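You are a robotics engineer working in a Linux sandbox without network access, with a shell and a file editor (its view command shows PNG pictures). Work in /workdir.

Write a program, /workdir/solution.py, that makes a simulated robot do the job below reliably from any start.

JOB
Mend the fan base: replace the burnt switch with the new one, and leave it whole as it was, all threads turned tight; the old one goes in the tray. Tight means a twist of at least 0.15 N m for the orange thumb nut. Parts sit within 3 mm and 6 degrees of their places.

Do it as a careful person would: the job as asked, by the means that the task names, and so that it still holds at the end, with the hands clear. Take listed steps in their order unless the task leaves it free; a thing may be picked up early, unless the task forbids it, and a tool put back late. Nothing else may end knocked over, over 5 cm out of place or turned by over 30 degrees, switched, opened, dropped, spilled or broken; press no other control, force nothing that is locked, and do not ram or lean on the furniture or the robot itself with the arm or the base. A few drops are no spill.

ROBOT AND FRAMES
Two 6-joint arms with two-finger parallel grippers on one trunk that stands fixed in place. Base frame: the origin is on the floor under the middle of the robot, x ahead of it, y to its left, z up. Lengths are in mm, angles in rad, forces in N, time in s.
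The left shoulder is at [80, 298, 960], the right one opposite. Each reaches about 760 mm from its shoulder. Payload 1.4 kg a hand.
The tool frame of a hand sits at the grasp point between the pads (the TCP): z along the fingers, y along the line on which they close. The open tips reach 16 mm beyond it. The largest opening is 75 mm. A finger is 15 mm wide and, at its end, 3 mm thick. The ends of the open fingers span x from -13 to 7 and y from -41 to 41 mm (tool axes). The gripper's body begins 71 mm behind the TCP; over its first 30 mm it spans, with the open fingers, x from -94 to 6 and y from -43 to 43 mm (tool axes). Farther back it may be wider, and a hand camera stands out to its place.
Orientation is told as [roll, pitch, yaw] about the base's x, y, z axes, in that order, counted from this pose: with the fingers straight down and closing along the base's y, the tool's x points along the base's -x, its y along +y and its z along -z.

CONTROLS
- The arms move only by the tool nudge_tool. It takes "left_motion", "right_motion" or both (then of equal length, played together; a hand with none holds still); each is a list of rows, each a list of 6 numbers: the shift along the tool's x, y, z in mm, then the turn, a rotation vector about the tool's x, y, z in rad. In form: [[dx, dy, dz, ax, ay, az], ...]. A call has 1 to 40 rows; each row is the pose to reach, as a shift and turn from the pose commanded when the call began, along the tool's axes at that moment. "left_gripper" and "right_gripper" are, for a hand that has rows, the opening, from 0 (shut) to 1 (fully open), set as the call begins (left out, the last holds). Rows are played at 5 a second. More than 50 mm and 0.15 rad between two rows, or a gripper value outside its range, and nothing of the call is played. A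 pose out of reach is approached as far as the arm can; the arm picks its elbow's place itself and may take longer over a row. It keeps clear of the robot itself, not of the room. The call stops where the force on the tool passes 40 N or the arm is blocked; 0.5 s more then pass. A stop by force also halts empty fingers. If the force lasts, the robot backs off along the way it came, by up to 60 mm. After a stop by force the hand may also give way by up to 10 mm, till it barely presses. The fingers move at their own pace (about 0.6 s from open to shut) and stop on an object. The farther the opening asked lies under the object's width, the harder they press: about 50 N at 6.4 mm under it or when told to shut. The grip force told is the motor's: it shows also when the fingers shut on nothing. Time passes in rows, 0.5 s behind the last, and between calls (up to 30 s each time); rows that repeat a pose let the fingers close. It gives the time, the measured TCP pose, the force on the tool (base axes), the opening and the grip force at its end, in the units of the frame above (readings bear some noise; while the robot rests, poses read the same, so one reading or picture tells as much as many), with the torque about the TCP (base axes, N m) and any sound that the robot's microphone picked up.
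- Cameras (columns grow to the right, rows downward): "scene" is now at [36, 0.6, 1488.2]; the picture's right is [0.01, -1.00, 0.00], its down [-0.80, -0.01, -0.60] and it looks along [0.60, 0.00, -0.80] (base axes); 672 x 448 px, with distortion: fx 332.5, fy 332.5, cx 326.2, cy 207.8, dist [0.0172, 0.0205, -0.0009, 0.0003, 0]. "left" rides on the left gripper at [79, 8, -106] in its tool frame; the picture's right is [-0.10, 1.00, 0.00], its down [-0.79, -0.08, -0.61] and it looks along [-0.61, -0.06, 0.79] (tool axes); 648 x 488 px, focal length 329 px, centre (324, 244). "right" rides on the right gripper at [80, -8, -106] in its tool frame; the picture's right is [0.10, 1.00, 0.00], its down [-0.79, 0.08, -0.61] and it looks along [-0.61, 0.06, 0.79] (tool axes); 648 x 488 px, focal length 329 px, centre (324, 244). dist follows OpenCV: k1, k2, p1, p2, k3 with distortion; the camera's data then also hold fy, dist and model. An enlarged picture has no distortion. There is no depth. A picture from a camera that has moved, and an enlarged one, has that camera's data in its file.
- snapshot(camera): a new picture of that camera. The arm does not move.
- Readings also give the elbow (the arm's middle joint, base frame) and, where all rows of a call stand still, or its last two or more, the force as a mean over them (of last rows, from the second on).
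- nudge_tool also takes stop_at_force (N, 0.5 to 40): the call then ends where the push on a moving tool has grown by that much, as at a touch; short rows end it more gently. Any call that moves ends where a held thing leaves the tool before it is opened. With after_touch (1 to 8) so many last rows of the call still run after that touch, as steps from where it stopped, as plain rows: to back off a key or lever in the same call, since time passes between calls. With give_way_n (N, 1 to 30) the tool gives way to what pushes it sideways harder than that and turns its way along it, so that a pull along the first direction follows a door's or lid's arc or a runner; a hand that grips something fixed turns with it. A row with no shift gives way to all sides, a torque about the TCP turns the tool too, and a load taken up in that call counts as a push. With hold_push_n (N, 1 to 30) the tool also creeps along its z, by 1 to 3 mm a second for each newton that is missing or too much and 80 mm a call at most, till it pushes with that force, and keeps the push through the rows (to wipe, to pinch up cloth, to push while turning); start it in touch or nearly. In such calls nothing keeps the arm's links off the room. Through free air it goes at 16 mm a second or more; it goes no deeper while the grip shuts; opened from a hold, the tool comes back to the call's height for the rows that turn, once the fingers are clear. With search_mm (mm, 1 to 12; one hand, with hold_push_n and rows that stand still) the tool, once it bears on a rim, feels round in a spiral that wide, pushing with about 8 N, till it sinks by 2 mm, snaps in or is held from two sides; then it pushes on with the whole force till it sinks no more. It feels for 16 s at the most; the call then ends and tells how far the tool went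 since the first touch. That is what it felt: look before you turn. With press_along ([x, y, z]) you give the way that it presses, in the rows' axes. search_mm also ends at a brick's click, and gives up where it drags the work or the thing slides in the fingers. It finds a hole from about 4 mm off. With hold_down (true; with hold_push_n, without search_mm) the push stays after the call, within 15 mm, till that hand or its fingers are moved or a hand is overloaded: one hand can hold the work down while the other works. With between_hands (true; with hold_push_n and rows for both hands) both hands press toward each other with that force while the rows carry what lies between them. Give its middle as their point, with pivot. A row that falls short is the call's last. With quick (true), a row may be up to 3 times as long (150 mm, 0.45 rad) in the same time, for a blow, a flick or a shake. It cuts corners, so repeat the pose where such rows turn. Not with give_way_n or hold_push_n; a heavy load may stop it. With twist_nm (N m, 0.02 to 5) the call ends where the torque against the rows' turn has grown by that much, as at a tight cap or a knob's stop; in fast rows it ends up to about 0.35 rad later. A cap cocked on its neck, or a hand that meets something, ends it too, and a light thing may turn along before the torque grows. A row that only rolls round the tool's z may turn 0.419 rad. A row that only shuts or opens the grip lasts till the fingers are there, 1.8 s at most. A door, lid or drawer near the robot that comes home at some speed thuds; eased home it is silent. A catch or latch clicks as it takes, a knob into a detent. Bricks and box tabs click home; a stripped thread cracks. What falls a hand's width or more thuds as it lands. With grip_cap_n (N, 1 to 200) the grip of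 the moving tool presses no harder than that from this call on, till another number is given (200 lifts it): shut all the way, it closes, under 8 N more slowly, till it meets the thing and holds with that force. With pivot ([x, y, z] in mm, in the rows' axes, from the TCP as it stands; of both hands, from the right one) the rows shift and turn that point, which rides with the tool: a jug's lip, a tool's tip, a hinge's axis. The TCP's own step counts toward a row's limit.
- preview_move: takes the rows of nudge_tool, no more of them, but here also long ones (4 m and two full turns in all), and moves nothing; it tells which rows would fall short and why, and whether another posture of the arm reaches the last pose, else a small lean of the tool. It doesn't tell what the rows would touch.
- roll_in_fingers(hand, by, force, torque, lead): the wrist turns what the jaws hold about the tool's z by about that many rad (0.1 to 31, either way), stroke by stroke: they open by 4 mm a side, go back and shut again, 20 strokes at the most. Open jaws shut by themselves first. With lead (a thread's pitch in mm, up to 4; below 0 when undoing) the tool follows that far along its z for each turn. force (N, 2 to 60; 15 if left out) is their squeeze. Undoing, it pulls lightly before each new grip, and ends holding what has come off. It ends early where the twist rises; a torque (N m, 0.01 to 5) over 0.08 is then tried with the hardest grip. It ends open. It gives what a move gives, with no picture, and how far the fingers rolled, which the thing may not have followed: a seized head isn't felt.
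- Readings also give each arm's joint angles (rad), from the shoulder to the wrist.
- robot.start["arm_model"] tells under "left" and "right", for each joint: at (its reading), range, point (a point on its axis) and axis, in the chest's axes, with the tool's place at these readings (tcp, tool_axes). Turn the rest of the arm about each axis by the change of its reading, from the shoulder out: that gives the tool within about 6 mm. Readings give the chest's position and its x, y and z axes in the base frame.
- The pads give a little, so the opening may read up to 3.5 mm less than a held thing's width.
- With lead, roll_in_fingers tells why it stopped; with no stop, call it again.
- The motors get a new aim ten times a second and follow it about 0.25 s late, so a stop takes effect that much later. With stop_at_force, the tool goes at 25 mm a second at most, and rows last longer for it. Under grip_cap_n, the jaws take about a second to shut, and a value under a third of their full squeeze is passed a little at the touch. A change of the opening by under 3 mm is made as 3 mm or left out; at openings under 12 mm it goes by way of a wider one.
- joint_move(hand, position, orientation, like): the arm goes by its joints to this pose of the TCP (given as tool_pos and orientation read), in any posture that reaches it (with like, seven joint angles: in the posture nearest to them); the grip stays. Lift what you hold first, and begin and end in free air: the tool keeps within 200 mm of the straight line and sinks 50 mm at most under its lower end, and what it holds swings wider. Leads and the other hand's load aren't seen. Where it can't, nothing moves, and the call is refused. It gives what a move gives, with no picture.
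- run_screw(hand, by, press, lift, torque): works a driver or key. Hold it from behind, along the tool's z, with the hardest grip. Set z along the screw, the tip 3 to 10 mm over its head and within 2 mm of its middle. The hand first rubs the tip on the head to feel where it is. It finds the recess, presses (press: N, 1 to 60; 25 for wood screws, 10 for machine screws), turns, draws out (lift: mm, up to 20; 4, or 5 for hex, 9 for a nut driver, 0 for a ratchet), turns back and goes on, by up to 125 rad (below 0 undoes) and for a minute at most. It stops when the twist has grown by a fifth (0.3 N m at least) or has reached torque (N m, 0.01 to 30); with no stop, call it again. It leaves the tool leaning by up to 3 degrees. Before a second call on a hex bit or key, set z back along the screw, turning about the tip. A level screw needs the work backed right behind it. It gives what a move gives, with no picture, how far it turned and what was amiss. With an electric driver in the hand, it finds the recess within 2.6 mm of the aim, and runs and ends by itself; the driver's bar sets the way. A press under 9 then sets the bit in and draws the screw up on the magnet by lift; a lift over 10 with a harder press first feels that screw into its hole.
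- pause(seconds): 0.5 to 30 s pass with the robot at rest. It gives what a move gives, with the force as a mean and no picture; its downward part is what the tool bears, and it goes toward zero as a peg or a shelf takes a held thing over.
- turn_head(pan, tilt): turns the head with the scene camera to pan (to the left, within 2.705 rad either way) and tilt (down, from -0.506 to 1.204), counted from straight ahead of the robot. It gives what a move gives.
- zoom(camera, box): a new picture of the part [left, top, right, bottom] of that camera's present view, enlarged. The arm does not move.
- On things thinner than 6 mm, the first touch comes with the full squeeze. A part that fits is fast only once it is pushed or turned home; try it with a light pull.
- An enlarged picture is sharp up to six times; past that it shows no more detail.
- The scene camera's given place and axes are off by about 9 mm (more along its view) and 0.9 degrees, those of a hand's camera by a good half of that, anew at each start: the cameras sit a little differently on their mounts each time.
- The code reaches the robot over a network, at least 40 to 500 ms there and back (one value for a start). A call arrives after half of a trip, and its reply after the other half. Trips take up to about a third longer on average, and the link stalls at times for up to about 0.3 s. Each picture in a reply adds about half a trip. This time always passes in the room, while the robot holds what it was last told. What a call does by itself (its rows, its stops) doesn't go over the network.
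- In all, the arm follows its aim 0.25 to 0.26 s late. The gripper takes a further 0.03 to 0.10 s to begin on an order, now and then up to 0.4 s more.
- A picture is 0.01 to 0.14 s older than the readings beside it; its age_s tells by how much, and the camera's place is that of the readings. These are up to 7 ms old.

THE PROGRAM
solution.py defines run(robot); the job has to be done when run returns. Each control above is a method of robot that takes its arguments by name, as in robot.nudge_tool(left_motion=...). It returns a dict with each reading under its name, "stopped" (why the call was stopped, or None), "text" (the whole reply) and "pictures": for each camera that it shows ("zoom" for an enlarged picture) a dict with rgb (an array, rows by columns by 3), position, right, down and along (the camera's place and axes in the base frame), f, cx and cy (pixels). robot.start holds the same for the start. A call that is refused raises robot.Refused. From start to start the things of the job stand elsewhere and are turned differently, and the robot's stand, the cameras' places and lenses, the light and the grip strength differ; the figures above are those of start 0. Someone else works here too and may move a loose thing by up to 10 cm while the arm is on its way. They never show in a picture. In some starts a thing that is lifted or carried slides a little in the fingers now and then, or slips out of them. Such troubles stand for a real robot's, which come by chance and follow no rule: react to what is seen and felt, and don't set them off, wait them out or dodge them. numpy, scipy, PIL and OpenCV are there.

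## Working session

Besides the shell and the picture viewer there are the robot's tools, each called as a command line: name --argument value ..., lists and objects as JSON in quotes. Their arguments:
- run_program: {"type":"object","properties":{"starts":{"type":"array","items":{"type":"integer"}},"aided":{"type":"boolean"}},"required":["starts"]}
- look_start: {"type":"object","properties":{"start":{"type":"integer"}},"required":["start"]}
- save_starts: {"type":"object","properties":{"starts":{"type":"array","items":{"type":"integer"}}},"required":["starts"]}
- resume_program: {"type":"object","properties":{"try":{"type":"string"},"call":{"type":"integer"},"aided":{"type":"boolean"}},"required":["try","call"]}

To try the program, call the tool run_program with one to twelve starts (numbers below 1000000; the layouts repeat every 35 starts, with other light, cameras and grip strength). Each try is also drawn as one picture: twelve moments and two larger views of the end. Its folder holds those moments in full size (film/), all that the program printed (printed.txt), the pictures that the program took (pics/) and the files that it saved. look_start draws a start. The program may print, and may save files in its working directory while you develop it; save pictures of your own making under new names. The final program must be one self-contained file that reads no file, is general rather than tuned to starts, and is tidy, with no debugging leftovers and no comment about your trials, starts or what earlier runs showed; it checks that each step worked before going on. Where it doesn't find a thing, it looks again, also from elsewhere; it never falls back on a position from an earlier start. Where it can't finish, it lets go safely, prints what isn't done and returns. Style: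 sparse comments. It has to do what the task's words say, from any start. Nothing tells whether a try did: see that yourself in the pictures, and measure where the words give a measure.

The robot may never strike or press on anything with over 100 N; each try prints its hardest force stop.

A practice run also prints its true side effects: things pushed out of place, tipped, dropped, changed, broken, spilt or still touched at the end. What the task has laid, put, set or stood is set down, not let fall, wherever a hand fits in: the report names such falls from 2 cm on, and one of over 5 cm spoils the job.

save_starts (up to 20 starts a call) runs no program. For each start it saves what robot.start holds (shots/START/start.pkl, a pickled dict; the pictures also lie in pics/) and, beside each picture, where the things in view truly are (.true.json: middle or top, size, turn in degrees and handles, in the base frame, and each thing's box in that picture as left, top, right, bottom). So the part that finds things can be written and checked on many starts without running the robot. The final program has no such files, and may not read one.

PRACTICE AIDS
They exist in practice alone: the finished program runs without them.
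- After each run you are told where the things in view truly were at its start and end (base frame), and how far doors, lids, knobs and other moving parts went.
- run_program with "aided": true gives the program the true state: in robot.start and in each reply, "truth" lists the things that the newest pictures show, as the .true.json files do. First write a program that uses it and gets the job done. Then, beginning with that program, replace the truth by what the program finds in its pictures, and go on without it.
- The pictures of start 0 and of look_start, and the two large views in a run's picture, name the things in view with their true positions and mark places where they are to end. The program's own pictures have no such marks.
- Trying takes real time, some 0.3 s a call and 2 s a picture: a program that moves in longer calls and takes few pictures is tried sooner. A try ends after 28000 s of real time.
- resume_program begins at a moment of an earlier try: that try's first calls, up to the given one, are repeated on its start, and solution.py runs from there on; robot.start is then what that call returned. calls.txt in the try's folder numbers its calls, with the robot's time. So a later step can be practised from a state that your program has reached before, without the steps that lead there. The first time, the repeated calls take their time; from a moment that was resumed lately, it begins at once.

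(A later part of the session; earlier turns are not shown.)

```bash
cd /workdir && ls && wc -l src/*.py dev/*.py && cat src/a_geom.py src/b_kin.py
```

```text
dev
pics
runs
shots
solution.py
src
start0
   233 src/a_geom.py
   104 src/b_kin.py
   258 src/c_vis.py
   124 src/d_body.py
   159 src/e_parts.py
   199 src/f_arm.py
   358 src/g_room.py
   257 src/h_plan.py
   251 src/i_hands.py
   286 src/j_job.py
    59 dev/ba.py
    89 dev/devlog.py
    31 dev/exp0.py
    36 dev/exp1.py
    14 dev/exp2.py
    33 dev/exp3.py
     8 dev/io_.py
   100 dev/kin.py
   109 dev/lib.py
    15 dev/m1.py
    31 dev/m2.py
    54 dev/m3.py
    23 dev/m4.py
    29 dev/m5.py
    22 dev/m6.py
     8 dev/m7.py
    17 dev/main.py
    82 dev/mock.py
    21 dev/models.py
    12 dev/mont.py
    18 dev/summ.py
    11 dev/t1.py
    23 dev/t10.py
    23 dev/t2.py
    29 dev/t3.py
    37 dev/t4.py
    21 dev/t5.py
    28 dev/t6.py
    31 dev/t7.py
     9 dev/t8.py
     6 dev/t9.py
   209 dev/vis.py
  3467 total
"""Replaces the burnt switch of the fan base. Lengths in mm, angles in rad, poses as 4 x 4 matrices."""
import copy
import itertools

import cv2
import numpy as np
from scipy import ndimage
from scipy.spatial import ConvexHull
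from scipy.spatial.transform import Rotation

UP = np.array([0., 0., 1.])
DEG = np.pi / 180


class Trouble(Exception):
    """A step did not work."""


# ---------------------------------------------------------------- geometry

def rot(v):
    return cv2.Rodrigues(np.array(v, float))[0]


def rotvec(R):
    return Rotation.from_matrix(R).as_rotvec()


def rz(a):
    c, s = np.cos(a), np.sin(a)
    return np.array([[c, -s, 0], [s, c, 0], [0, 0, 1.]])


def ry(a):
    c, s = np.cos(a), np.sin(a)
    return np.array([[c, 0, s], [0, 1., 0], [-s, 0, c]])


def rx(a):
    c, s = np.cos(a), np.sin(a)
    return np.array([[1., 0, 0], [0, c, -s], [0, s, c]])


def pose(R=None, p=(0, 0, 0)):
    T = np.eye(4)
    if R is not None:
        T[:3, :3] = R
    T[:3, 3] = p
    return T


def shift(x=0., y=0., z=0.):
    return pose(None, (x, y, z))


def twist(x):
    return pose(rot(x[3:]), x[:3])


def twists(X):
    T = np.tile(np.eye(4), (len(X), 1, 1))
    T[:, :3, :3], T[:, :3, 3] = Rotation.from_rotvec(X[:, 3:]).as_matrix(), X[:, :3]
    return T


def untwist(T):
    return np.r_[T[:3, 3], rotvec(T[:3, :3])]


def inv(T):
    return pose(T[:3, :3].T, -T[:3, :3].T @ T[:3, 3])


def adjoint(T):
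    R, p = T[:3, :3], T[:3, 3]
    return np.block([[R, np.cross(p, R.T).T], [np.zeros((3, 3)), R]])


def spread_about(frame, sigmas):
    """The covariance of a twist whose parts are independent in the given frame."""
    A = adjoint(frame) * sigmas
    return A @ A.T


def apply(T, P):
    return np.asarray(P, float) @ T[:3, :3].T + T[:3, 3]


def unit(v):
    return np.asarray(v, float) / np.linalg.norm(v)


def wrap(a):
    return (a + np.pi) % (2 * np.pi) - np.pi


def heading(T):
    return np.arctan2(T[1, 0] - T[0, 1], T[0, 0] + T[1, 1])


def tilt(T):
    return np.arccos(np.clip(T[2, 2], -1, 1))


def levelled(T):
    return pose(rz(heading(T)), T[:3, 3])


def turned(T, a):
    """The pose turned about the vertical through its own origin."""
    return pose(rz(a) @ T[:3, :3], T[:3, 3])


def raised(T, h):
    return shift(z=h) @ T


def swing(a, b):
    """The least turn that takes direction a to direction b."""
    axis = np.cross(a, b)
    angle = np.arctan2(np.linalg.norm(axis), a @ b)
    return rot(unit(axis if np.linalg.norm(axis) > 1e-9 else np.cross(a, np.roll(a, 1))) * angle)


def gap(A, B):
    """How far apart two poses are, as a length and an angle."""
    return np.linalg.norm(A[:3, 3] - B[:3, 3]), np.linalg.norm(rotvec(A[:3, :3].T @ B[:3, :3]))


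def blend(A, B, t):
    return pose(A[:3, :3] @ rot(rotvec(A[:3, :3].T @ B[:3, :3]) * t), A[:3, 3] + (B[:3, 3] - A[:3, 3]) * t)


def between(A, B, step=20., turn=0.1):
    d, a = gap(A, B)
    n = int(max(1, np.ceil(d / step), np.ceil(a / turn)))
    return [blend(A, B, i / n) for i in range(1, n + 1)]


def span(half, step):
    n = int(np.ceil(half / step - 1e-6))
    return np.arange(-n, n + 1) * step


def grid_moves(xs=(0,), ys=(0,), zs=(0,), turns=(0,)):
    g = np.array(np.meshgrid(xs, ys, zs, turns, indexing='ij'), float).reshape(4, -1)
    M = np.tile(np.eye(4), (g.shape[1], 1, 1))
    M[:, :3, 3] = g[:3].T
    M[:, 0, 0] = M[:, 1, 1] = np.cos(g[3])
    M[:, 1, 0], M[:, 0, 1] = np.sin(g[3]), -np.sin(g[3])
    return M


def outline(hx, hy, z, cut=0., at=(0, 0)):
    """The corners of a level rectangle, anticlockwise, cut off if so asked."""
    pts = [(hx, hy - cut), (hx - cut, hy), (cut - hx, hy), (-hx, hy - cut)] if cut else [(hx, hy), (-hx, hy)]
    pts = np.r_[pts, np.negative(pts)] + at
    return np.c_[pts, np.full(len(pts), float(z))]


class Solid:
    """A convex body."""

    def __init__(self, corners, planes=None):
        self.corners = np.asarray(corners, float)
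        self.planes = np.unique(ConvexHull(self.corners).equations.round(6), axis=0) if planes is None else planes
        self.middle = self.corners.mean(0)
        self.radius = np.linalg.norm(self.corners - self.middle, axis=1).max()

    def at(self, T):
        return Solid(apply(T, self.corners), self.planes @ inv(T))

    def distance(self, P):
        return (P @ self.planes[:, :3].T + self.planes[:, 3]).max(-1)

    def entry(self, eye, rays, slack=0.):
        """After how many of its lengths each ray meets the body; infinite if it misses."""
        a = self.planes[:, :3] @ eye + self.planes[:, 3] - slack
        b = rays @ self.planes[:, :3].T
        t = -a / np.where(np.abs(b) < 1e-9, 1e-9, b)
        enter = np.where(b < 0, t, 0).max(-1)
        return np.where(enter < np.where(b >= 0, t, np.inf).min(-1), enter, np.inf)

    def hides(self, eye, P, slack=0.):
        return self.entry(eye, P - eye, slack) < 1

    def skin(self, step):
        """Points all over the surface."""
        pts = [self.corners]
        for a, b, c in self.corners[ConvexHull(self.corners).simplices]:
            n = int(np.ceil(max(np.linalg.norm(b - a), np.linalg.norm(c - a), np.linalg.norm(c - b)) / step))
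            i, j = np.triu_indices(n + 1)
            pts.append(a + np.outer(i / n, b - a) + np.outer(1 - j / n, c - a))
        pts = np.concatenate(pts)
        return pts[np.unique(np.round(pts / (0.7 * step)), axis=0, return_index=True)[1]]


def block(hx, hy, z0, z1, at=(0, 0), cut=0.):
    return Solid(np.r_[outline(hx, hy, z0, cut, at), outline(hx, hy, z1, cut, at)])


def post(r, z0, z1, at=(0, 0)):
    return block(r, r, z0, z1, at, 0.586 * r)


def prism(r, z0, z1, at=(0, 0), bevel=0., n=16):
    a = np.arange(n) * 2 * np.pi / n
    rings = [(r, z0), (r, z1 - bevel), (r - bevel, z1)] if bevel else [(r, z0), (r, z1)]
    return Solid(np.concatenate([np.c_[at[0] + s * np.cos(a), at[1] + s * np.sin(a), np.full(n, z)] for s, z in rings]))


def rod(a, b, r):
    return post(r, -r / 2, np.linalg.norm(b - a) + r / 2).at(pose(swing(UP, unit(b - a)), a))


def walls(outer, inner, depth):
    sides = [np.array([outer[i - 1], outer[i], inner[i - 1], inner[i]]) for i in range(len(outer))]
    return [Solid(np.r_[top, top - depth * UP]) for top in sides]


def placed(solids, T):
    return [s.at(T) for s in solids]


def clearance(P, solids, enough=30.):
    """The least distance from the points to the solids, up to enough."""
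    best = enough
    middle = (P.min(0) + P.max(0)) / 2
    radius = np.linalg.norm(P.max(0) - middle)
    for s in solids:
        if s.distance(middle) < radius + best:
            best = min(best, s.distance(P).min())
    return best


# ---------------------------------------------------------------- the robot's build

SIDE = {'left': 1., 'right': -1.}
FINGERS_DOWN = np.diag([-1., 1., -1.])
Q_LOW = np.array([-1.9, -1.47, 0.42, -1.47, 0.2, -2.])
Q_HIGH = np.array([1.9, 2., 2.9, 1.48, 2.94, 2.])
Q_REST = np.array([-0.8, 0.05, 1.55, 1.35, np.pi / 2, 0.])
UPPER_ARM, FOREARM, FOREARM_ANGLE, WRIST = 264., np.hypot(245, 60), np.arctan2(60, 245), 74.
WRIST_TO_TCP = np.array([44., 0., 166.3])
TOLD_MOUNT = {'left': pose(rot([-0.4962, -0.5473, 1.6021]), [79.47, 7.77, -105.6]),
              'right': pose(rot([-0.5332, -0.4836, 1.4159]), [79.47, -7.77, -105.6])}


def shoulder(hand):
    return np.array([60., 300. * SIDE[hand], 960.])


def tool_axes(yaw, lean=0.):
    """Fingers down and turned by yaw, with their tips leaning ahead by lean."""
    return rz(yaw) @ ry(-lean) @ FINGERS_DOWN


def arm_points(hand, q):
    """The tool's pose, and the places of the elbow and the two wrist joints."""
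    s = SIDE[hand]
    A = rz(-s * q[0])
    rise = np.pi / 2 - q[1]
    fore = rise - q[2] + FOREARM_ANGLE
    pitch = q[1] + q[2] + q[3] - np.pi / 2
    links = np.array([[20 + UPPER_ARM * np.cos(rise), 0, UPPER_ARM * np.sin(rise)],
                      [FOREARM * np.cos(fore), 0, FOREARM * np.sin(fore)],
                      [WRIST * np.cos(pitch), 0, -WRIST * np.sin(pitch)]])
    joints = shoulder(hand) + np.cumsum(links, 0) @ A.T
    R = A @ ry(pitch - np.pi / 2) @ rx(s * (q[4] - np.pi / 2)) @ rz(s * q[5]) @ FINGERS_DOWN
    return pose(R, joints[2] + R @ WRIST_TO_TCP), joints


def forward(hand, q):
    return arm_points(hand, q)[0]


def solve_arm(hand, T, least_bend=0.):
    """The joint angles for one tool pose or many; out of reach, the elbow has its least bend."""
    s, R = SIDE[hand], T[..., :3, :3]
    w = T[..., :3, 3] - R @ WRIST_TO_TCP - shoulder(hand)
    azimuth = np.arctan2(w[..., 1], w[..., 0])
    c, n = np.cos(azimuth)[..., None], np.sin(azimuth)[..., None]
    ahead, aside, up = c * R[..., 0, :] + n * R[..., 1, :], c * R[..., 1, :] - n * R[..., 0, :], R[..., 2, :]
    pitch = np.arctan2(-up[..., 2], ahead[..., 2])
    x, z = np.hypot(w[..., 0], w[..., 1]) - 20. - WRIST * np.cos(pitch), w[..., 2] + WRIST * np.sin(pitch)
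    bend = np.arccos(np.clip((x * x + z * z - UPPER_ARM ** 2 - FOREARM ** 2) / (2 * UPPER_ARM * FOREARM), -1, np.cos(least_bend)))
    lift = np.pi / 2 - np.arctan2(z, x) - np.arctan2(FOREARM * np.sin(bend), UPPER_ARM + FOREARM * np.cos(bend))
    elbow = bend + FOREARM_ANGLE
    hinge = -np.sin(pitch)[..., None] * ahead - np.cos(pitch)[..., None] * up
    return np.stack([-s * azimuth, lift, elbow, pitch - lift - elbow + np.pi / 2,
                     np.pi / 2 + s * np.arcsin(np.clip(aside[..., 2], -1, 1)), s * np.arctan2(hinge[..., 1], hinge[..., 0])], -1)


def jacobian(hand, q):
    """The tool's motion, in its own axes, for each joint's."""
    back = inv(forward(hand, q))
    return np.array([untwist(back @ forward(hand, q + 1e-4 * e)) / 1e-4 for e in np.eye(6)]).T


# z, the back edge's x, and the thickness
FINGER_PROFILE = [(16., -4.5, 3.), (-10., -30., 7.5), (-34., -55., 17.), (-49., -92., 25.), (-66., -94., 25.)]


def finger_piece(a, b, side):
    return Solid([(x, side * y, z) for z, back, thick in (a, b) for x in (back, 6.5) for y in (0, thick)])


def finger_skin():
    z = np.r_[16:-10:-4, -10:-66:-6]
    heights, backs, thicknesses = np.transpose(FINGER_PROFILE[::-1])
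    return np.concatenate([np.c_[x, y, z] for x in (np.interp(z, heights, backs), 6.5 + 0 * z)
                           for y in (np.interp(z, heights, thicknesses), 0 * z)])


FINGER = {side: [finger_piece(a, b, side) for a, b in zip(FINGER_PROFILE, FINGER_PROFILE[1:])] for side in (1, -1)}
FINGER_SKIN = finger_skin()
PALM = [block(50, 45, -101, -62, (-44, 0)), post(32, -170, -101, (-44, 0))]
PALM_SKIN = np.concatenate([s.skin(24) for s in PALM + [block(50, 8, -128, -112, (30, 0))]])
CAMERA_SKIN = block(15, 11, -17, 1).skin(16)


def hand_solids(width):
    return PALM + [s.at(shift(y=side * width / 2)) for side in (1, -1) for s in FINGER[side]]


def hand_skin(hand, width):
    finger = FINGER_SKIN + [0, width / 2, 0]
    return np.concatenate([finger, finger * [1, -1, 1], PALM_SKIN, apply(TOLD_MOUNT[hand], CAMERA_SKIN)])


def arm_solids(hand, T):
    elbow, hinge, wrist = arm_points(hand, solve_arm(hand, T))[1]
    return [rod(shoulder(hand), elbow, 55), rod(elbow, hinge, 50), rod(hinge, wrist, 45)] + placed(hand_solids(75), T)


SHELF = block(165, 430, 500, 850)
TRUNK = [SHELF, post(50, 850, 1450)] + [post(58, 850, 990, shoulder(hand)[:2]) for hand in SIDE]
```

```bash
cd /workdir && cat src/c_vis.py src/d_body.py src/e_parts.py
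```

```text
# ---------------------------------------------------------------- pictures

LAYERS = {'grey': lambda r, g, b: (r + g + b) / 3, 'dark': lambda r, g, b: -np.maximum(np.maximum(r, g), b),
          'pale': lambda r, g, b: np.minimum(r, b), 'orange': lambda r, g, b: r - b, 'blue': lambda r, g, b: b - r,
          'red': lambda r, g, b: r - g}


def ratio(a, b):
    return (a - b) / (a + b + 8)


TINTS = {'blue': lambda r, g, b, white: (ratio(b, r) - 0.16) / 0.07,
         'red': lambda r, g, b, white: (ratio(r, g) - ratio(g, b) - 0.16) / 0.08,
         'orange': lambda r, g, b, white: np.minimum(ratio(g, b) - 0.28, ratio(r, g) - 0.06) / 0.05,
         'dark': lambda r, g, b, white: (0.5 - np.maximum(r, b) / white) / 0.15}


class View:
    """A picture. told is the camera's place as the robot gives it, cam the best estimate of it."""

    def __init__(self, pic, earlier=None):
        self.rgb = np.ascontiguousarray(pic['rgb'])
        self.f, self.c = float(pic['f']), np.array([pic['cx'], pic['cy']], float) - 0.5
        if pic.get('dist') is not None:
            lens = np.array([[self.f, 0, self.c[0]], [0, pic.get('fy', self.f), self.c[1]], [0, 0, 1]])
            flat = lens.copy()
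            flat[1, 1] = self.f
            maps = cv2.initUndistortRectifyMap(lens, np.array(pic['dist'], float), None, flat, self.rgb.shape[1::-1], cv2.CV_32FC1)
            self.rgb = cv2.remap(self.rgb, *maps, cv2.INTER_LINEAR, borderMode=cv2.BORDER_REPLICATE)
        self.h, self.w = self.rgb.shape[:2]
        self.channels = cv2.GaussianBlur(self.rgb.astype(np.float32), (0, 0), 0.7).transpose(2, 0, 1)
        self.white = max(np.percentile(self.channels.max(0), 85), 0.8 * earlier.white if earlier else 1)
        axes = np.c_[pic['right'], pic['down'], pic['along']]
        self.told = pose(Rotation.from_matrix(axes).as_matrix(), pic['position'])
        self.cam = self.told
        self.hand = []
        self.cache = {}

    def project(self, Pc):
        Pc = np.asarray(Pc, float)
        return Pc[..., :2] / np.maximum(Pc[..., 2:], 1.) * self.f + self.c

    def pixel(self, P):
        return self.project(apply(inv(self.cam), P))

    def rays(self, uv):
        uv = (np.asarray(uv, float) - self.c) / self.f
        return np.concatenate([uv, np.ones(uv.shape[:-1] + (1,))], -1)

    def on_plane(self, uv, z):
        d = self.rays(uv) @ self.cam[:3, :3].T
        return self.cam[:3, 3] + d * ((z - self.cam[2, 3]) / np.minimum(d[..., 2:], -1e-3))

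    def inside(self, uv, margin=2):
        return (uv > margin).all(-1) & (uv < np.array([self.w, self.h]) - 1 - margin).all(-1)

    def shows(self, Pc, blockers=()):
        """Which points, given in the camera's frame, are in plain sight."""
        seen = self.inside(self.project(Pc)) & (Pc[:, 2] > 10)
        for s in self.hand:
            seen &= ~s.hides(np.zeros(3), Pc, 0.5)
        for s in blockers:
            seen &= ~s.hides(np.zeros(3), Pc, -0.3)
        return seen

    def box(self, P, margin):
        """The part of the picture to enlarge so that it shows these points, with a margin in mm."""
        Pc = apply(inv(self.cam), P)
        uv, size = self.project(Pc), np.array([self.w, self.h])
        share = (np.ptp(uv, axis=0) + 2 * margin * self.f / max(Pc[:, 2].min(), 50)) / size
        half = size * np.clip(share.max(), 1 / 6, 1) / 2
        middle = np.clip((uv.min(0) + uv.max(0)) / 2, half, size - half)
        return [int(round(x)) for x in np.r_[middle - half, middle + half]]

    def layer(self, name):
        if name not in self.cache:
            self.cache[name] = LAYERS[name](*self.channels)
        return self.cache[name]

    def tint(self, name):
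        """From -1 to 1, how surely each pixel has this colour."""
        if (name,) not in self.cache:
            self.cache[name, ] = np.clip(TINTS[name](*self.channels, self.white), -1, 1).astype(np.float32)
        return self.cache[name, ]

    def mask(self, solids, grow=0):
        """The pixels that solids in the room cover."""
        mask = np.zeros((self.h, self.w), np.uint8)
        for s in placed(solids, inv(self.cam)):
            if s.corners[:, 2].min() > 1:
                cv2.fillConvexPoly(mask, cv2.convexHull(self.project(s.corners).round().astype(np.int32)), 1)
            else:
                coarse = np.moveaxis(np.mgrid[0:self.h:4, 0:self.w:4][::-1], 0, 2) + 1.5
                mask |= cv2.resize(np.isfinite(s.entry(np.zeros(3), self.rays(coarse))).astype(np.uint8), (self.w, self.h))
        return cv2.dilate(mask, np.ones((2 * grow + 1,) * 2, np.uint8)) > 0

    def slopes(self, name, blur):
        if (name, blur) not in self.cache:
            im = cv2.GaussianBlur(self.layer(name), (0, 0), blur)
            g = np.dstack([cv2.Sobel(im, cv2.CV_32F, 1, 0), cv2.Sobel(im, cv2.CV_32F, 0, 1)]) * (blur / 8)
            self.cache[name, blur] = g / (np.linalg.norm(g, axis=2, keepdims=True) + 4)
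        return self.cache[name, blur]

    def sample(self, name, uv):
        uv = np.asarray(uv, np.float32)
        flat = uv.reshape(-1, uv.shape[-2], 2)
        return cv2.remap(self.layer(name), flat[..., 0], flat[..., 1], cv2.INTER_LINEAR,
                         borderMode=cv2.BORDER_REPLICATE).reshape(uv.shape[:-1])


class Edges:
    """Points along a thing's edges: place, direction, the side on which the layer is higher, and that layer."""

    def __init__(self):
        self.P, self.D, self.B, self.layer = np.zeros((0, 3)), np.zeros((0, 3)), np.zeros((0, 3)), np.zeros(0, 'U6')

    def add(self, P, D, B, layer):
        self.P = np.r_[self.P, P]
        self.D = np.r_[self.D, np.broadcast_to(D, P.shape)]
        self.B = np.r_[self.B, np.broadcast_to(B, P.shape)]
        self.layer = np.r_[self.layer, np.broadcast_to(layer, len(P))]
        return self

    def line(self, a, b, high=(0, 0, 0), layer='grey', n=8):
        a, b = np.array(a, float), np.array(b, float)
        t = (np.arange(n)[:, None] + 0.75) / (n + 0.5)
        return self.add(a + (b - a) * t, unit(b - a), np.array(high, float), layer)

    def loop(self, corners, inward, layer='grey', step=4.):
        """A level outline; inward is 1 if the inside is higher, -1 if lower, 0 if it may be either."""
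        for a, b in zip(corners, np.roll(corners, -1, 0)):
            self.line(a, b, inward * np.cross(UP, unit(b - a)), layer, max(2, int(np.linalg.norm(b - a) / step + 0.3)))
        return self

    def ring(self, middle, r, inward, layer='grey', n=24):
        a = np.arange(n) * 2 * np.pi / n
        out = np.c_[np.cos(a), np.sin(a), 0 * a]
        return self.add(middle + r * out, np.cross(UP, out), -inward * out, layer)

    def join(self, other, T=np.eye(4)):
        return self.add(apply(T, other.P), other.D @ T[:3, :3].T, other.B @ T[:3, :3].T, other.layer)

    def only(self, keep):
        return Edges().add(self.P[keep], self.D[keep], self.B[keep], self.layer[keep])

    def thinned(self, most):
        return self.only(np.arange(len(self.P)) % (1 + len(self.P) // most) == 0)

    def seen(self, view, T, blockers=()):
        """The part in plain sight, with the thing at T and the blockers in the camera's frame."""
        return self.only(view.shows(apply(T, self.P), blockers))


def edge_normals(view, e, T):
    Pc = apply(T, e.P)
    t = view.project(Pc + e.D @ T[:3, :3].T * 0.1) - view.project(Pc)
    return np.c_[-t[:, 1], t[:, 0]] / np.maximum(np.linalg.norm(t, axis=1, keepdims=True), 1e-9)


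def edge_motion(view, e, T, n):
    """How far each point moves across its edge in the picture for each part of a twist."""
    Pc = apply(T, e.P)
    G = np.c_[n, -(n * Pc[:, :2]).sum(1) / Pc[:, 2]] * (view.f / Pc[:, 2:]) @ T[:3, :3]
    return np.c_[G, np.cross(e.P, G)]


def match_edges(view, e, T, reach):
    """For each point: the best step in the picture within reach, the edge's normal and a weight."""
    Pc, n = apply(T, e.P), edge_normals(view, e, T)
    uv, t = view.project(Pc), n[:, ::-1] * [1, -1]
    sign = np.sign(((view.project(Pc + e.B @ T[:3, :3].T * 0.1) - uv) * n).sum(1))[:, None]
    s = span(np.ceil(reach) + 1, 0.5)
    grid = uv[:, None, None] + span(1.5, 1.5)[:, None, None] * t[:, None, None] + s[:, None] * n[:, None, None]
    profile = np.zeros((len(uv), len(s)))
    for name in set(e.layer):
        profile[e.layer == name] = view.sample(name, grid[e.layer == name]).mean(1)
    g, s = profile[:, 2:] - profile[:, :-2], s[1:-1]
    g = np.where(sign == 0, np.abs(g), g * sign) * view.inside(uv)[:, None]
    peak = np.zeros_like(g)
    peak[:, 1:-1] = g[:, 1:-1] * ((g[:, 1:-1] >= g[:, :-2]) & (g[:, 1:-1] > g[:, 2:]) & (g[:, 1:-1] > 2))
    i, j = np.arange(len(g)), np.argmax(np.sqrt(np.abs(peak)) * np.exp(-0.5 * (s / reach) ** 2), 1)
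    top, j = peak[i, j], np.clip(j, 1, len(s) - 2)
    a, b, c = g[i, j - 1], g[i, j], g[i, j + 1]
    off = s[j] + np.clip(0.25 * (a - c) / np.minimum(a - 2 * b + c, -1e-6), -0.5, 0.5)
    return uv + n * off[:, None], n, top / (top + 8.)


class Fit:
    """Moves a model (T takes it to the camera's frame) onto the picture's edges.

    spread is the covariance of the twist from the pose that was expected."""

    def __init__(self, view, e, T, reaches, spread, expected=None):
        expected = T if expected is None else expected
        stiff = np.linalg.inv(np.diag(np.square(spread)) if np.ndim(spread) == 1 else spread)
        self.T, self.share, self.count, self.info = T, 0., 0, np.zeros((6, 6))
        if len(e.P) < 6:
            return
        for reach in reaches:
            q, n, w = match_edges(view, e, T, reach)
            scale = max(0.5, reach / 3)
            for _ in range(3):
                r = ((view.project(apply(T, e.P)) - q) * n).sum(1)
                J = edge_motion(view, e, T, n)
                weight = w / (1 + (r / scale) ** 2) ** 2 / (4 * scale ** 2)
                self.info = J.T @ (J * weight[:, None])
                T = T @ twist(np.linalg.solve(self.info + stiff, -J.T @ (weight * r) - stiff @ untwist(inv(expected) @ T)))
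        self.good = (np.abs(r) < max(0.8, reaches[-1] / 3)) & (w > 0)
        self.T, self.share, self.count = T, self.good.mean(), int(self.good.sum())


def score_poses(view, e, Ts, blur=1.5):
    """How well the model's edges agree with the picture at each of many poses, from 0 to 1."""
    if len(e.P) == 0:
        return np.zeros(len(Ts))
    scores = []
    P, D, B = (x.astype(np.float32) for x in (e.P, e.D, e.B))
    for chunk in np.array_split(np.asarray(Ts, np.float32), 1 + len(Ts) * max(len(P), 16) // 300000):
        Rt = chunk[:, :3, :3].transpose(0, 2, 1)
        Pc, Dc, Bc = P @ Rt + chunk[:, None, :3, 3], D @ Rt, B @ Rt
        xy = Pc[..., :2] / np.maximum(Pc[..., 2:], 1)
        t = Dc[..., :2] - xy * Dc[..., 2:]
        n = t[..., ::-1] * np.float32([-1, 1]) / (np.linalg.norm(t, axis=2, keepdims=True) + 1e-9)
        sign = np.sign((n * (Bc[..., :2] - xy * Bc[..., 2:])).sum(2))
        uv = (xy * view.f + view.c).astype(np.float32)
        total = 0
        for name in set(e.layer):
            k = e.layer == name
            s = (cv2.remap(view.slopes(name, blur), uv[:, k, 0], uv[:, k, 1], cv2.INTER_LINEAR) * n[:, k]).sum(2)
            total = total + (np.where(sign[:, k] == 0, s, np.maximum(s * sign[:, k], 0)) ** 2).sum(1)
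        scores.append(total / len(P))
    return np.concatenate(scores)


def best_pose(view, e, Ts, blur=1.5):
    return Ts[score_poses(view, e.thinned(120), Ts, blur).argmax()]


def finger_edges(width):
    e = Edges()
    for side in (1, -1):
        flip, out = np.array([1, side, 1]), np.array([0, side, 0])
        for a, b, sign, n in [((5.9, 3.45, 11.9), (5.85, 6.88, -7.1), 1, 10), ((6.23, 8.51, -14.1), (6.21, 19.86, -41.1), 1, 14),
                              ((6.57, 0.03, 16), (-4.64, -0.06, 16), -1, 5), ((-4.64, -0.06, 16), (-17.05, 0, 2.9), -1, 8),
                              ((-17.05, 0, 2.9), (-31.94, 0.94, -14.1), -1, 12)]:
            e.line(a * flip + out * width / 2, b * flip + out * width / 2, sign * out, n=n)
        e.line((6.57, side * (width / 2 + 0.3), 14.9), (6.57, side * (width / 2 + 2.2), 14.9), UP, n=3)
    return e


def find_mount(view, hand, width):
    """Where a hand's camera truly sits in the tool frame, from the outline of the fingers."""
    e, told = finger_edges(width), inv(TOLD_MOUNT[hand])
    T = best_pose(view, e, grid_moves(span(14, 1), span(14, 1), span(24, 3)) @ told)
    fit = Fit(view, e, T, [4, 3, 2, 2], (8, 8, 8, .007, .007, .007), told)
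    return inv(fit.T), fit.share


# ---------------------------------------------------------------- finding shapes in pictures

class Shape:
    """Convex pieces, each with its colour (None: its edges are not looked for), and marks on them.

    rim: the edges by which it is looked for on the table. rough: how far the true surface strays from the pieces."""

    def __init__(self, pieces, step, marks=None, rim=None, rough=0.1):
        self.pieces, self.marks, self.rim, self.rough = pieces, marks or Edges(), rim or marks, rough
        self.solids, self.colours = [s for s, _ in pieces], np.array([c or '' for _, c in pieces])
        self.corners = np.concatenate([s.corners for s in self.solids])
        self.middle = (self.corners.min(0) + self.corners.max(0)) / 2
        self.radius = np.linalg.norm(self.corners - self.middle, axis=1).max()
        rows = []
        for k in np.flatnonzero(self.colours):
            hull = ConvexHull(self.solids[k].corners)
            normals = hull.equations[:, :3]
            for (i, j), other in np.ndenumerate(hull.neighbors):
                if other > i and normals[i] @ normals[other] < 0.999:
                    a, b = hull.points[np.sort(np.delete(hull.simplices[i], j))]
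                    n = max(1, round(np.linalg.norm(b - a) / step))
                    rows += [np.r_[a + (b - a) * (m + 0.75) / (n + 0.5), unit(b - a), normals[i], normals[other], k] for m in range(n)]
        self.rows = np.reshape(rows, (-1, 13))

    def edges(self, eye):
        """The outlines, folds and marks that are seen from a point."""
        P, D, N1, N2, owner = np.split(self.rows, [3, 6, 9, 12], 1)
        sight = (eye - P) / np.linalg.norm(eye - P, axis=1, keepdims=True)
        a, b = (sight * N1).sum(1), (sight * N2).sum(1)
        rim = a * b < 0
        fold = (np.minimum(a, b) > 0.2) & ((N1 * N2).sum(1) < 0.6)
        P, D, out, colour, rim = (x[rim | fold] for x in (P, D, N1 + N2, self.colours[owner[:, 0].astype(int)], rim))
        plain = rim & (colour != 'grey')
        for s, c in self.pieces:
            plain &= ~((colour == c) & np.isfinite(s.entry(eye, P + 0.7 * out - eye)))
        e = Edges().add(P, D, -out * plain[:, None], np.where(plain, colour, 'grey')).join(self.marks)
        return e.only(~np.any([s.hides(eye, e.P, -0.15) for s in self.solids], 0))

    def paint(self, T, rays):
        """The colour that each of the camera's rays meets, with the shape at T in the camera's frame."""
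        depth = np.array([s.entry(inv(T)[:3, 3], rays @ T[:3, :3]) for s in self.solids])
        return np.where(np.isfinite(depth.min(0)), self.colours[depth.argmin(0)], '')


def track(view, shape, expected, spread, blockers=()):
    """Fits a shape that is expected at a pose, within the spread; all is in the camera's frame."""
    def edges(T):
        return shape.edges(inv(T)[:3, 3]).seen(view, T, placed(blockers, T @ inv(expected)))

    e = edges(expected)
    if len(e.P) < 12:
        return Fit(view, Edges(), expected, [], spread)
    root = np.linalg.cholesky(spread + 1e-10 * np.eye(6))
    J = edge_motion(view, e, expected, edge_normals(view, e, expected)) @ root
    sizes, modes = np.linalg.eigh(J.T @ J / len(J))
    sizes, modes = np.sqrt(np.maximum(sizes[2:], 1e-6)), root @ modes[:, 2:]
    step = 1.5
    while np.prod(2 * np.floor(2.5 * sizes / step) + 1) > 5000:
        step *= 1.15
    grid = np.reshape(np.meshgrid(*[span(np.floor(2.5 * s / step), 1) * step / s for s in sizes]), (4, -1)).T
    tries = expected @ twists(grid @ modes.T)
    scores = score_poses(view, e.thinned(140), tries, round(max(1., 0.6 * step), 1)) * np.exp(-0.015 * (grid ** 2).sum(1))
    fine = max(np.clip(view.f / 600, 1, 1.6), 1.5 * shape.rough * view.f / apply(expected, shape.middle)[2])
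    fits = []
    for _ in range(3):
        k = scores.argmax()
        rough = Fit(view, edges(tries[k]), tries[k], [2 * step + 3, 1.5 * step + 2, step + 2], 3 * spread, expected)
        fits.append(Fit(view, edges(rough.T), rough.T, np.array([4, 3, 2, 2]) * fine, 2 * spread, expected))
        scores[np.linalg.norm((grid - grid[k]) * sizes, axis=1) < 2.5 * step] = 0
        if fits[-1].share > 0.7:
            break
    return max(fits, key=lambda fit: fit.share * fit.count)


def window(view, shape, T, size, n):
    """A square grid of pixels round a shape, so many of its radii wide."""
    middle = apply(T, shape.middle)
    line = (np.arange(n) - (n - 1) / 2) * size * shape.radius * view.f / middle[2] / n
    return (view.project(middle) + np.dstack(np.meshgrid(line, line))).astype(np.float32)


def tints_in(view, shape, uv, depth, blockers):
    """The picture's colours on a grid of pixels; 0 where something stands before that depth."""
    clear = view.shows(view.rays(uv).reshape(-1, 3) * depth, blockers).reshape(uv.shape[:2])
    blur = max(0.3, (uv[0, 1, 0] - uv[0, 0, 0]) / 2.5)
    return {c: cv2.remap(cv2.GaussianBlur(view.tint(c), (0, 0), blur), uv, None, cv2.INTER_LINEAR) * clear
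            for c in set(shape.colours) & set(TINTS)}


def stencil(painted, colour):
    """Weights that favour the colour where it is painted and its absence just outside."""
    own = (painted == colour).astype(np.float32)
    around = cv2.dilate(own, np.ones((5, 5))) * (painted == '')
    return (own - 0.5 * around) * (0.5 if colour == 'dark' else 1)


def likeness(view, shape, T, blockers=()):
    """From -1 to 1, how well the picture's colours agree with the shape at T."""
    uv = window(view, shape, T, 2.4, 40)
    painted = shape.paint(T, view.rays(uv))
    tints = tints_in(view, shape, uv, apply(T, shape.middle)[2] - 0.5 * shape.radius, blockers)
    pairs = [(stencil(painted, c) * (t != 0), t) for c, t in tints.items()]
    return sum((w * t).sum() for w, t in pairs) / (sum(np.abs(w).sum() for w, _ in pairs) + 10)


def likely_poses(view, shape, tries, blockers=(), count=4):
    """Slides each of the poses, which share a middle, over the picture's colours, and gives the best few."""
    middle = apply(tries[0], shape.middle)
    uv = window(view, shape, tries[0], 4.8, 56)
    tints = tints_in(view, shape, uv, middle[2] - shape.radius, blockers)
    rays = view.rays(uv[14:42, 14:42])
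    found = []
    for T in tries:
        painted = shape.paint(T, rays)
        scores = sum(cv2.matchTemplate(t.astype(np.float32), stencil(painted, c).astype(np.float32), cv2.TM_CCORR) for c, t in tints.items())
        _, score, _, at = cv2.minMaxLoc(scores)
        found.append((score, shift(*(np.array(at) - 14) * 4.8 * shape.radius / 56) @ T))
    best = []
    for _, T in sorted(found, key=lambda pair: -pair[0]):
        if len(best) < count and all(gap(T, other)[1] > 0.4 for other in best):
            best.append(T)
    return best


# ---------------------------------------------------------------- the things

STUDS = [(-56., 68.), (56., -68.)]
HALF_TURN = pose(rz(np.pi))
SOCKET = pose(rz(-np.pi / 2), (0, -4, 39))
X_AXIS, Y_AXIS = np.eye(3)[:2]
PITCH, THREAD = 1., 6.


def housing_shape():
    outer, inner = outline(90, 100, 80, 20), outline(86.8, 96.8, 80, 18.4)
    solids = walls(outer, inner, 62) + [block(90, 100, 12, 24, cut=20), block(105, 135, 0, 12), block(23, 54, 24, 30.7),
                                        block(9, 12.5, 30, 39, (0, -4)), post(4.8, 30, 50, (0, 19))]
    marks = Edges().loop(outer, 1, 'pale').loop(inner, -1, 'pale').loop(outline(105, 135, 12), 1, 'orange', 8)
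    marks.loop(outline(23, 54, 30.7), -1, 'pale', 6).loop(outline(9.05, 12.55, 39, at=(0, -4)), 1, step=2)
    for x in (1, -1):
        solids.append(block(22, 16, 12, 66, (0, 116 * x)))
        for y in (1, -1):
            solids += [post(5.8, 24, 76, (56 * x, 68 * y)), post(5.4, 24, 66 if x == y else 60, (33 * x, 46 * y))]
            marks.ring(np.array([56 * x, 68 * y, 76]), 6, 1, 'pale', 12)
    return Shape([(s, None) for s in solids] + [(prism(2.95, 76, 88.7, at, 0.6, 12), 'orange') for at in STUDS], 2, marks)


def switch_shape(body, top, button):
    """The origin is under the middle of the body, x along the button, with the plug below."""
    along = pose(ry(np.pi / 2), (0, 0, 8))
    plug = Solid(np.r_[outline(8.2, 4.1, 0.5), outline(8.2, 4.1, -5.7), outline(7.1, 3, -7.1)])
    return Shape([(block(11, 8, 0, 16), body), (block(10.15, 8.2, 12.2, 16.3, (1.15, 0)), top), (plug, 'dark'),
                  (prism(4.55, 15.3, 23.2, bevel=0.8).at(along), button), (prism(2.1, 10, 16, n=8).at(along), top)], 1.5)


def cover_shape():
    marks = Edges()
    for x, y in STUDS:
        marks.ring(np.array([x, y, 0]), 4.5, 0, n=12)
    rim = Edges().loop(outline(85.5, 95.5, 0, 17.7), 1, 'dark', 6)
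    return Shape([(block(85.5, 95.5, -4, 0, cut=17.7), 'dark'), (block(18.5, 56, -1, 41), 'dark')], 4, marks, rim)


def battery_shape():
    """The battery with its carrier, in which it sits so tight that they move as one."""
    pieces = [(block(12, 48.5, 0, 52), 'dark'), (block(8.1, 40, 51, 52.2), 'orange'),
              (block(42, 58, -3, 0), 'dark'), (block(15.3, 52, -1, 11), 'dark')]
    marks = Edges().ring(np.array([33, 46, 0]), 3.8, 0, n=12).ring(np.array([-33, -46, 0]), 3.8, 0, n=12)
    rim = Edges().loop(outline(42, 58, 0), 1, 'dark', 5).loop(outline(8.1, 40, 52.2), 1, 'orange')
    return Shape(pieces, 3.5, marks, rim)


def tray_shape():
    rim = outline(60.3, 45.5, 28, 7)
    solids = walls(rim, outline(55, 40, 28, 6), 28) + [block(56, 41, 0, 4, cut=6)]
    return Shape([(s, None) for s in solids], 4, Edges().loop(rim, 1, 'red'))


def leaflet_shape():
    a, b, c, d = [-96, 210, 2], [-96, -210, 2], [55, -210, 265], [55, 210, 265]
    marks = Edges().line(a, b, UP, n=24).line(b, c, Y_AXIS, n=16).line(c, d, -UP, n=24).line(d, a, -Y_AXIS, n=16)
    return Shape([(Solid([a, b, c, d, [97, 210, 0], [97, -210, 0]]), None)], 4, marks)


class Thing:
    """Something in the room; pose is where it was last seen or put."""

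    def __init__(self, name, shape, at=None):
        self.name, self.shape, self.pose = name, shape, at

    @property
    def solids(self):
        return [] if self.pose is None else placed(self.shape.solids, self.pose)

    @property
    def middle(self):
        return apply(self.pose, self.shape.middle)


class Part(Thing):
    """A thing that is carried.

    downs: the directions that may point down when it lies. holds: for each way of gripping it, the point between
    the pads, the line on which they close, the width there and how far ahead of the TCP that point lies.
    twins: how many turns about its z look alike. lift: how far it goes straight up from its seat.
    mouth: how high it stands when it just misses its seat. push: the force that seats it."""

    def __init__(self, name, shape, colour, downs, holds, squeeze, lift, mouth, push, twins=1, step=10 * DEG):
        super().__init__(name, shape)
        self.colour, self.twins, self.step = colour, twins, step
        self.squeeze, self.lift, self.mouth, self.push = squeeze, lift, mouth, push
        self.holds, self.small = holds, shape.radius < 30
        self.skin = np.concatenate([s.skin(6 if self.small else 16) for s in shape.solids])
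        self.home = self.arm = self.in_hand = self.width = None
        self.reserved = []
        self.seated, self.lost, self.doubt, self.turns = True, False, 4., 0.
        self.rests, self.slack = zip(*[self.resting(unit(down)) for down in downs])
        self.ring = round(2 * np.pi / step)
        grips, widths = [], []
        for point, axis, width, ahead in holds:
            for y in (axis, -axis):
                for angle in np.arange(self.ring) * step:
                    z = rot(y * angle) @ (X_AXIS if y[2] else -UP)
                    R = np.c_[np.cross(y, z), y, z]
                    grips.append(pose(R, point - R @ [1, 0, ahead]))
                    widths.append(width)
        self.grips, self.widths = np.array(grips), np.array(widths)
        self.usable = np.array([clearance(apply(G, hand_skin('left', self.opening(w))), shape.solids, 5) > 1
                                for G, w in zip(grips, widths)])

    def opening(self, width):
        return min(75., width + (14 if self.small else 22))

    def resting(self, down):
        """Its pose when it lies on the face nearest to down, and how far off that it may be let go."""
        hull = Solid(self.shape.corners)
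        normal = hull.planes[(hull.planes[:, :3] @ down).argmax(), :3]
        R = swing(normal, -UP)
        centre = max(self.shape.solids, key=lambda s: np.ptp(s.corners, axis=0).prod()).middle
        P = (self.shape.corners - centre) @ R.T
        height = -P[:, 2].min()
        foot = ConvexHull(P[P[:, 2] < 0.4 - height, :2])
        return pose(R, height * UP - R @ centre), 0.55 * np.arctan2(-foot.equations[:, 2].max(), height)

    def slack_at(self, T):
        return self.slack[np.argmax([rest[2, :3] @ T[2, :3] for rest in self.rests])]

    def grip_centre(self, axis):
        return np.array(max(self.holds, key=lambda hold: abs(hold[1] @ axis))[0], float)

    def matches(self, view, fit, blockers=()):
        """Whether a fit shows this part."""
        if fit.count < 20 or fit.share < 0.3:
            return False
        like = likeness(view, self.shape, fit.T, blockers)
        trace('matches', self, fit, like)  # DEV
        if self.colour == 'dark':
            return like + fit.share > 0.6 or (fit.share > 0.55 and fit.count > 60)
        return like + fit.share > 0.75

    def nearest_twin(self, T, like):
        return min((T @ pose(rz(2 * np.pi * k / self.twins)) for k in range(self.twins)), key=lambda W: gap(W, like)[1])


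def make_switch(name, shape, colour):
    holds = [((0, 0, 9.5), Y_AXIS, 16, 12.5), ((6.1, 0, 8), X_AXIS, 34, 12.5), ((0, 0, 4.6), UP, 23.3, 12.5)]
    return Part(name, shape, colour, [-UP, Y_AXIS, -Y_AXIS, UP, -X_AXIS], holds, 40, 45, 7.1, 33, step=5 * DEG)


def make_nut(name):
    holds = [((0, 0, 7.5), rz(a) @ X_AXIS, 25.5, 13.5) for a in (0, 60 * DEG, 120 * DEG)] + [((0, 0, 7.5), UP, 15, 8.)]
    shape, side = Shape([(prism(12.55, 0.5, 13.8, n=24), 'orange')], 2, rough=0.3), rz(97.5 * DEG) @ X_AXIS
    return Part(name, shape, 'orange', [-UP, UP, side], holds, 25, 30, 8.7, 4, 12, 5 * DEG)


def make_cover():
    return Part('cover', cover_shape(), 'dark', [-UP], [((0, 0, 25), X_AXIS, 37, 0.)], 40, 55, 12.7, 8, 2)


def make_battery():
    return Part('battery', battery_shape(), 'dark', [-UP], [((0, 0, 32), X_AXIS, 24, 2.)], 40, 40, 6, 8, 2)
```

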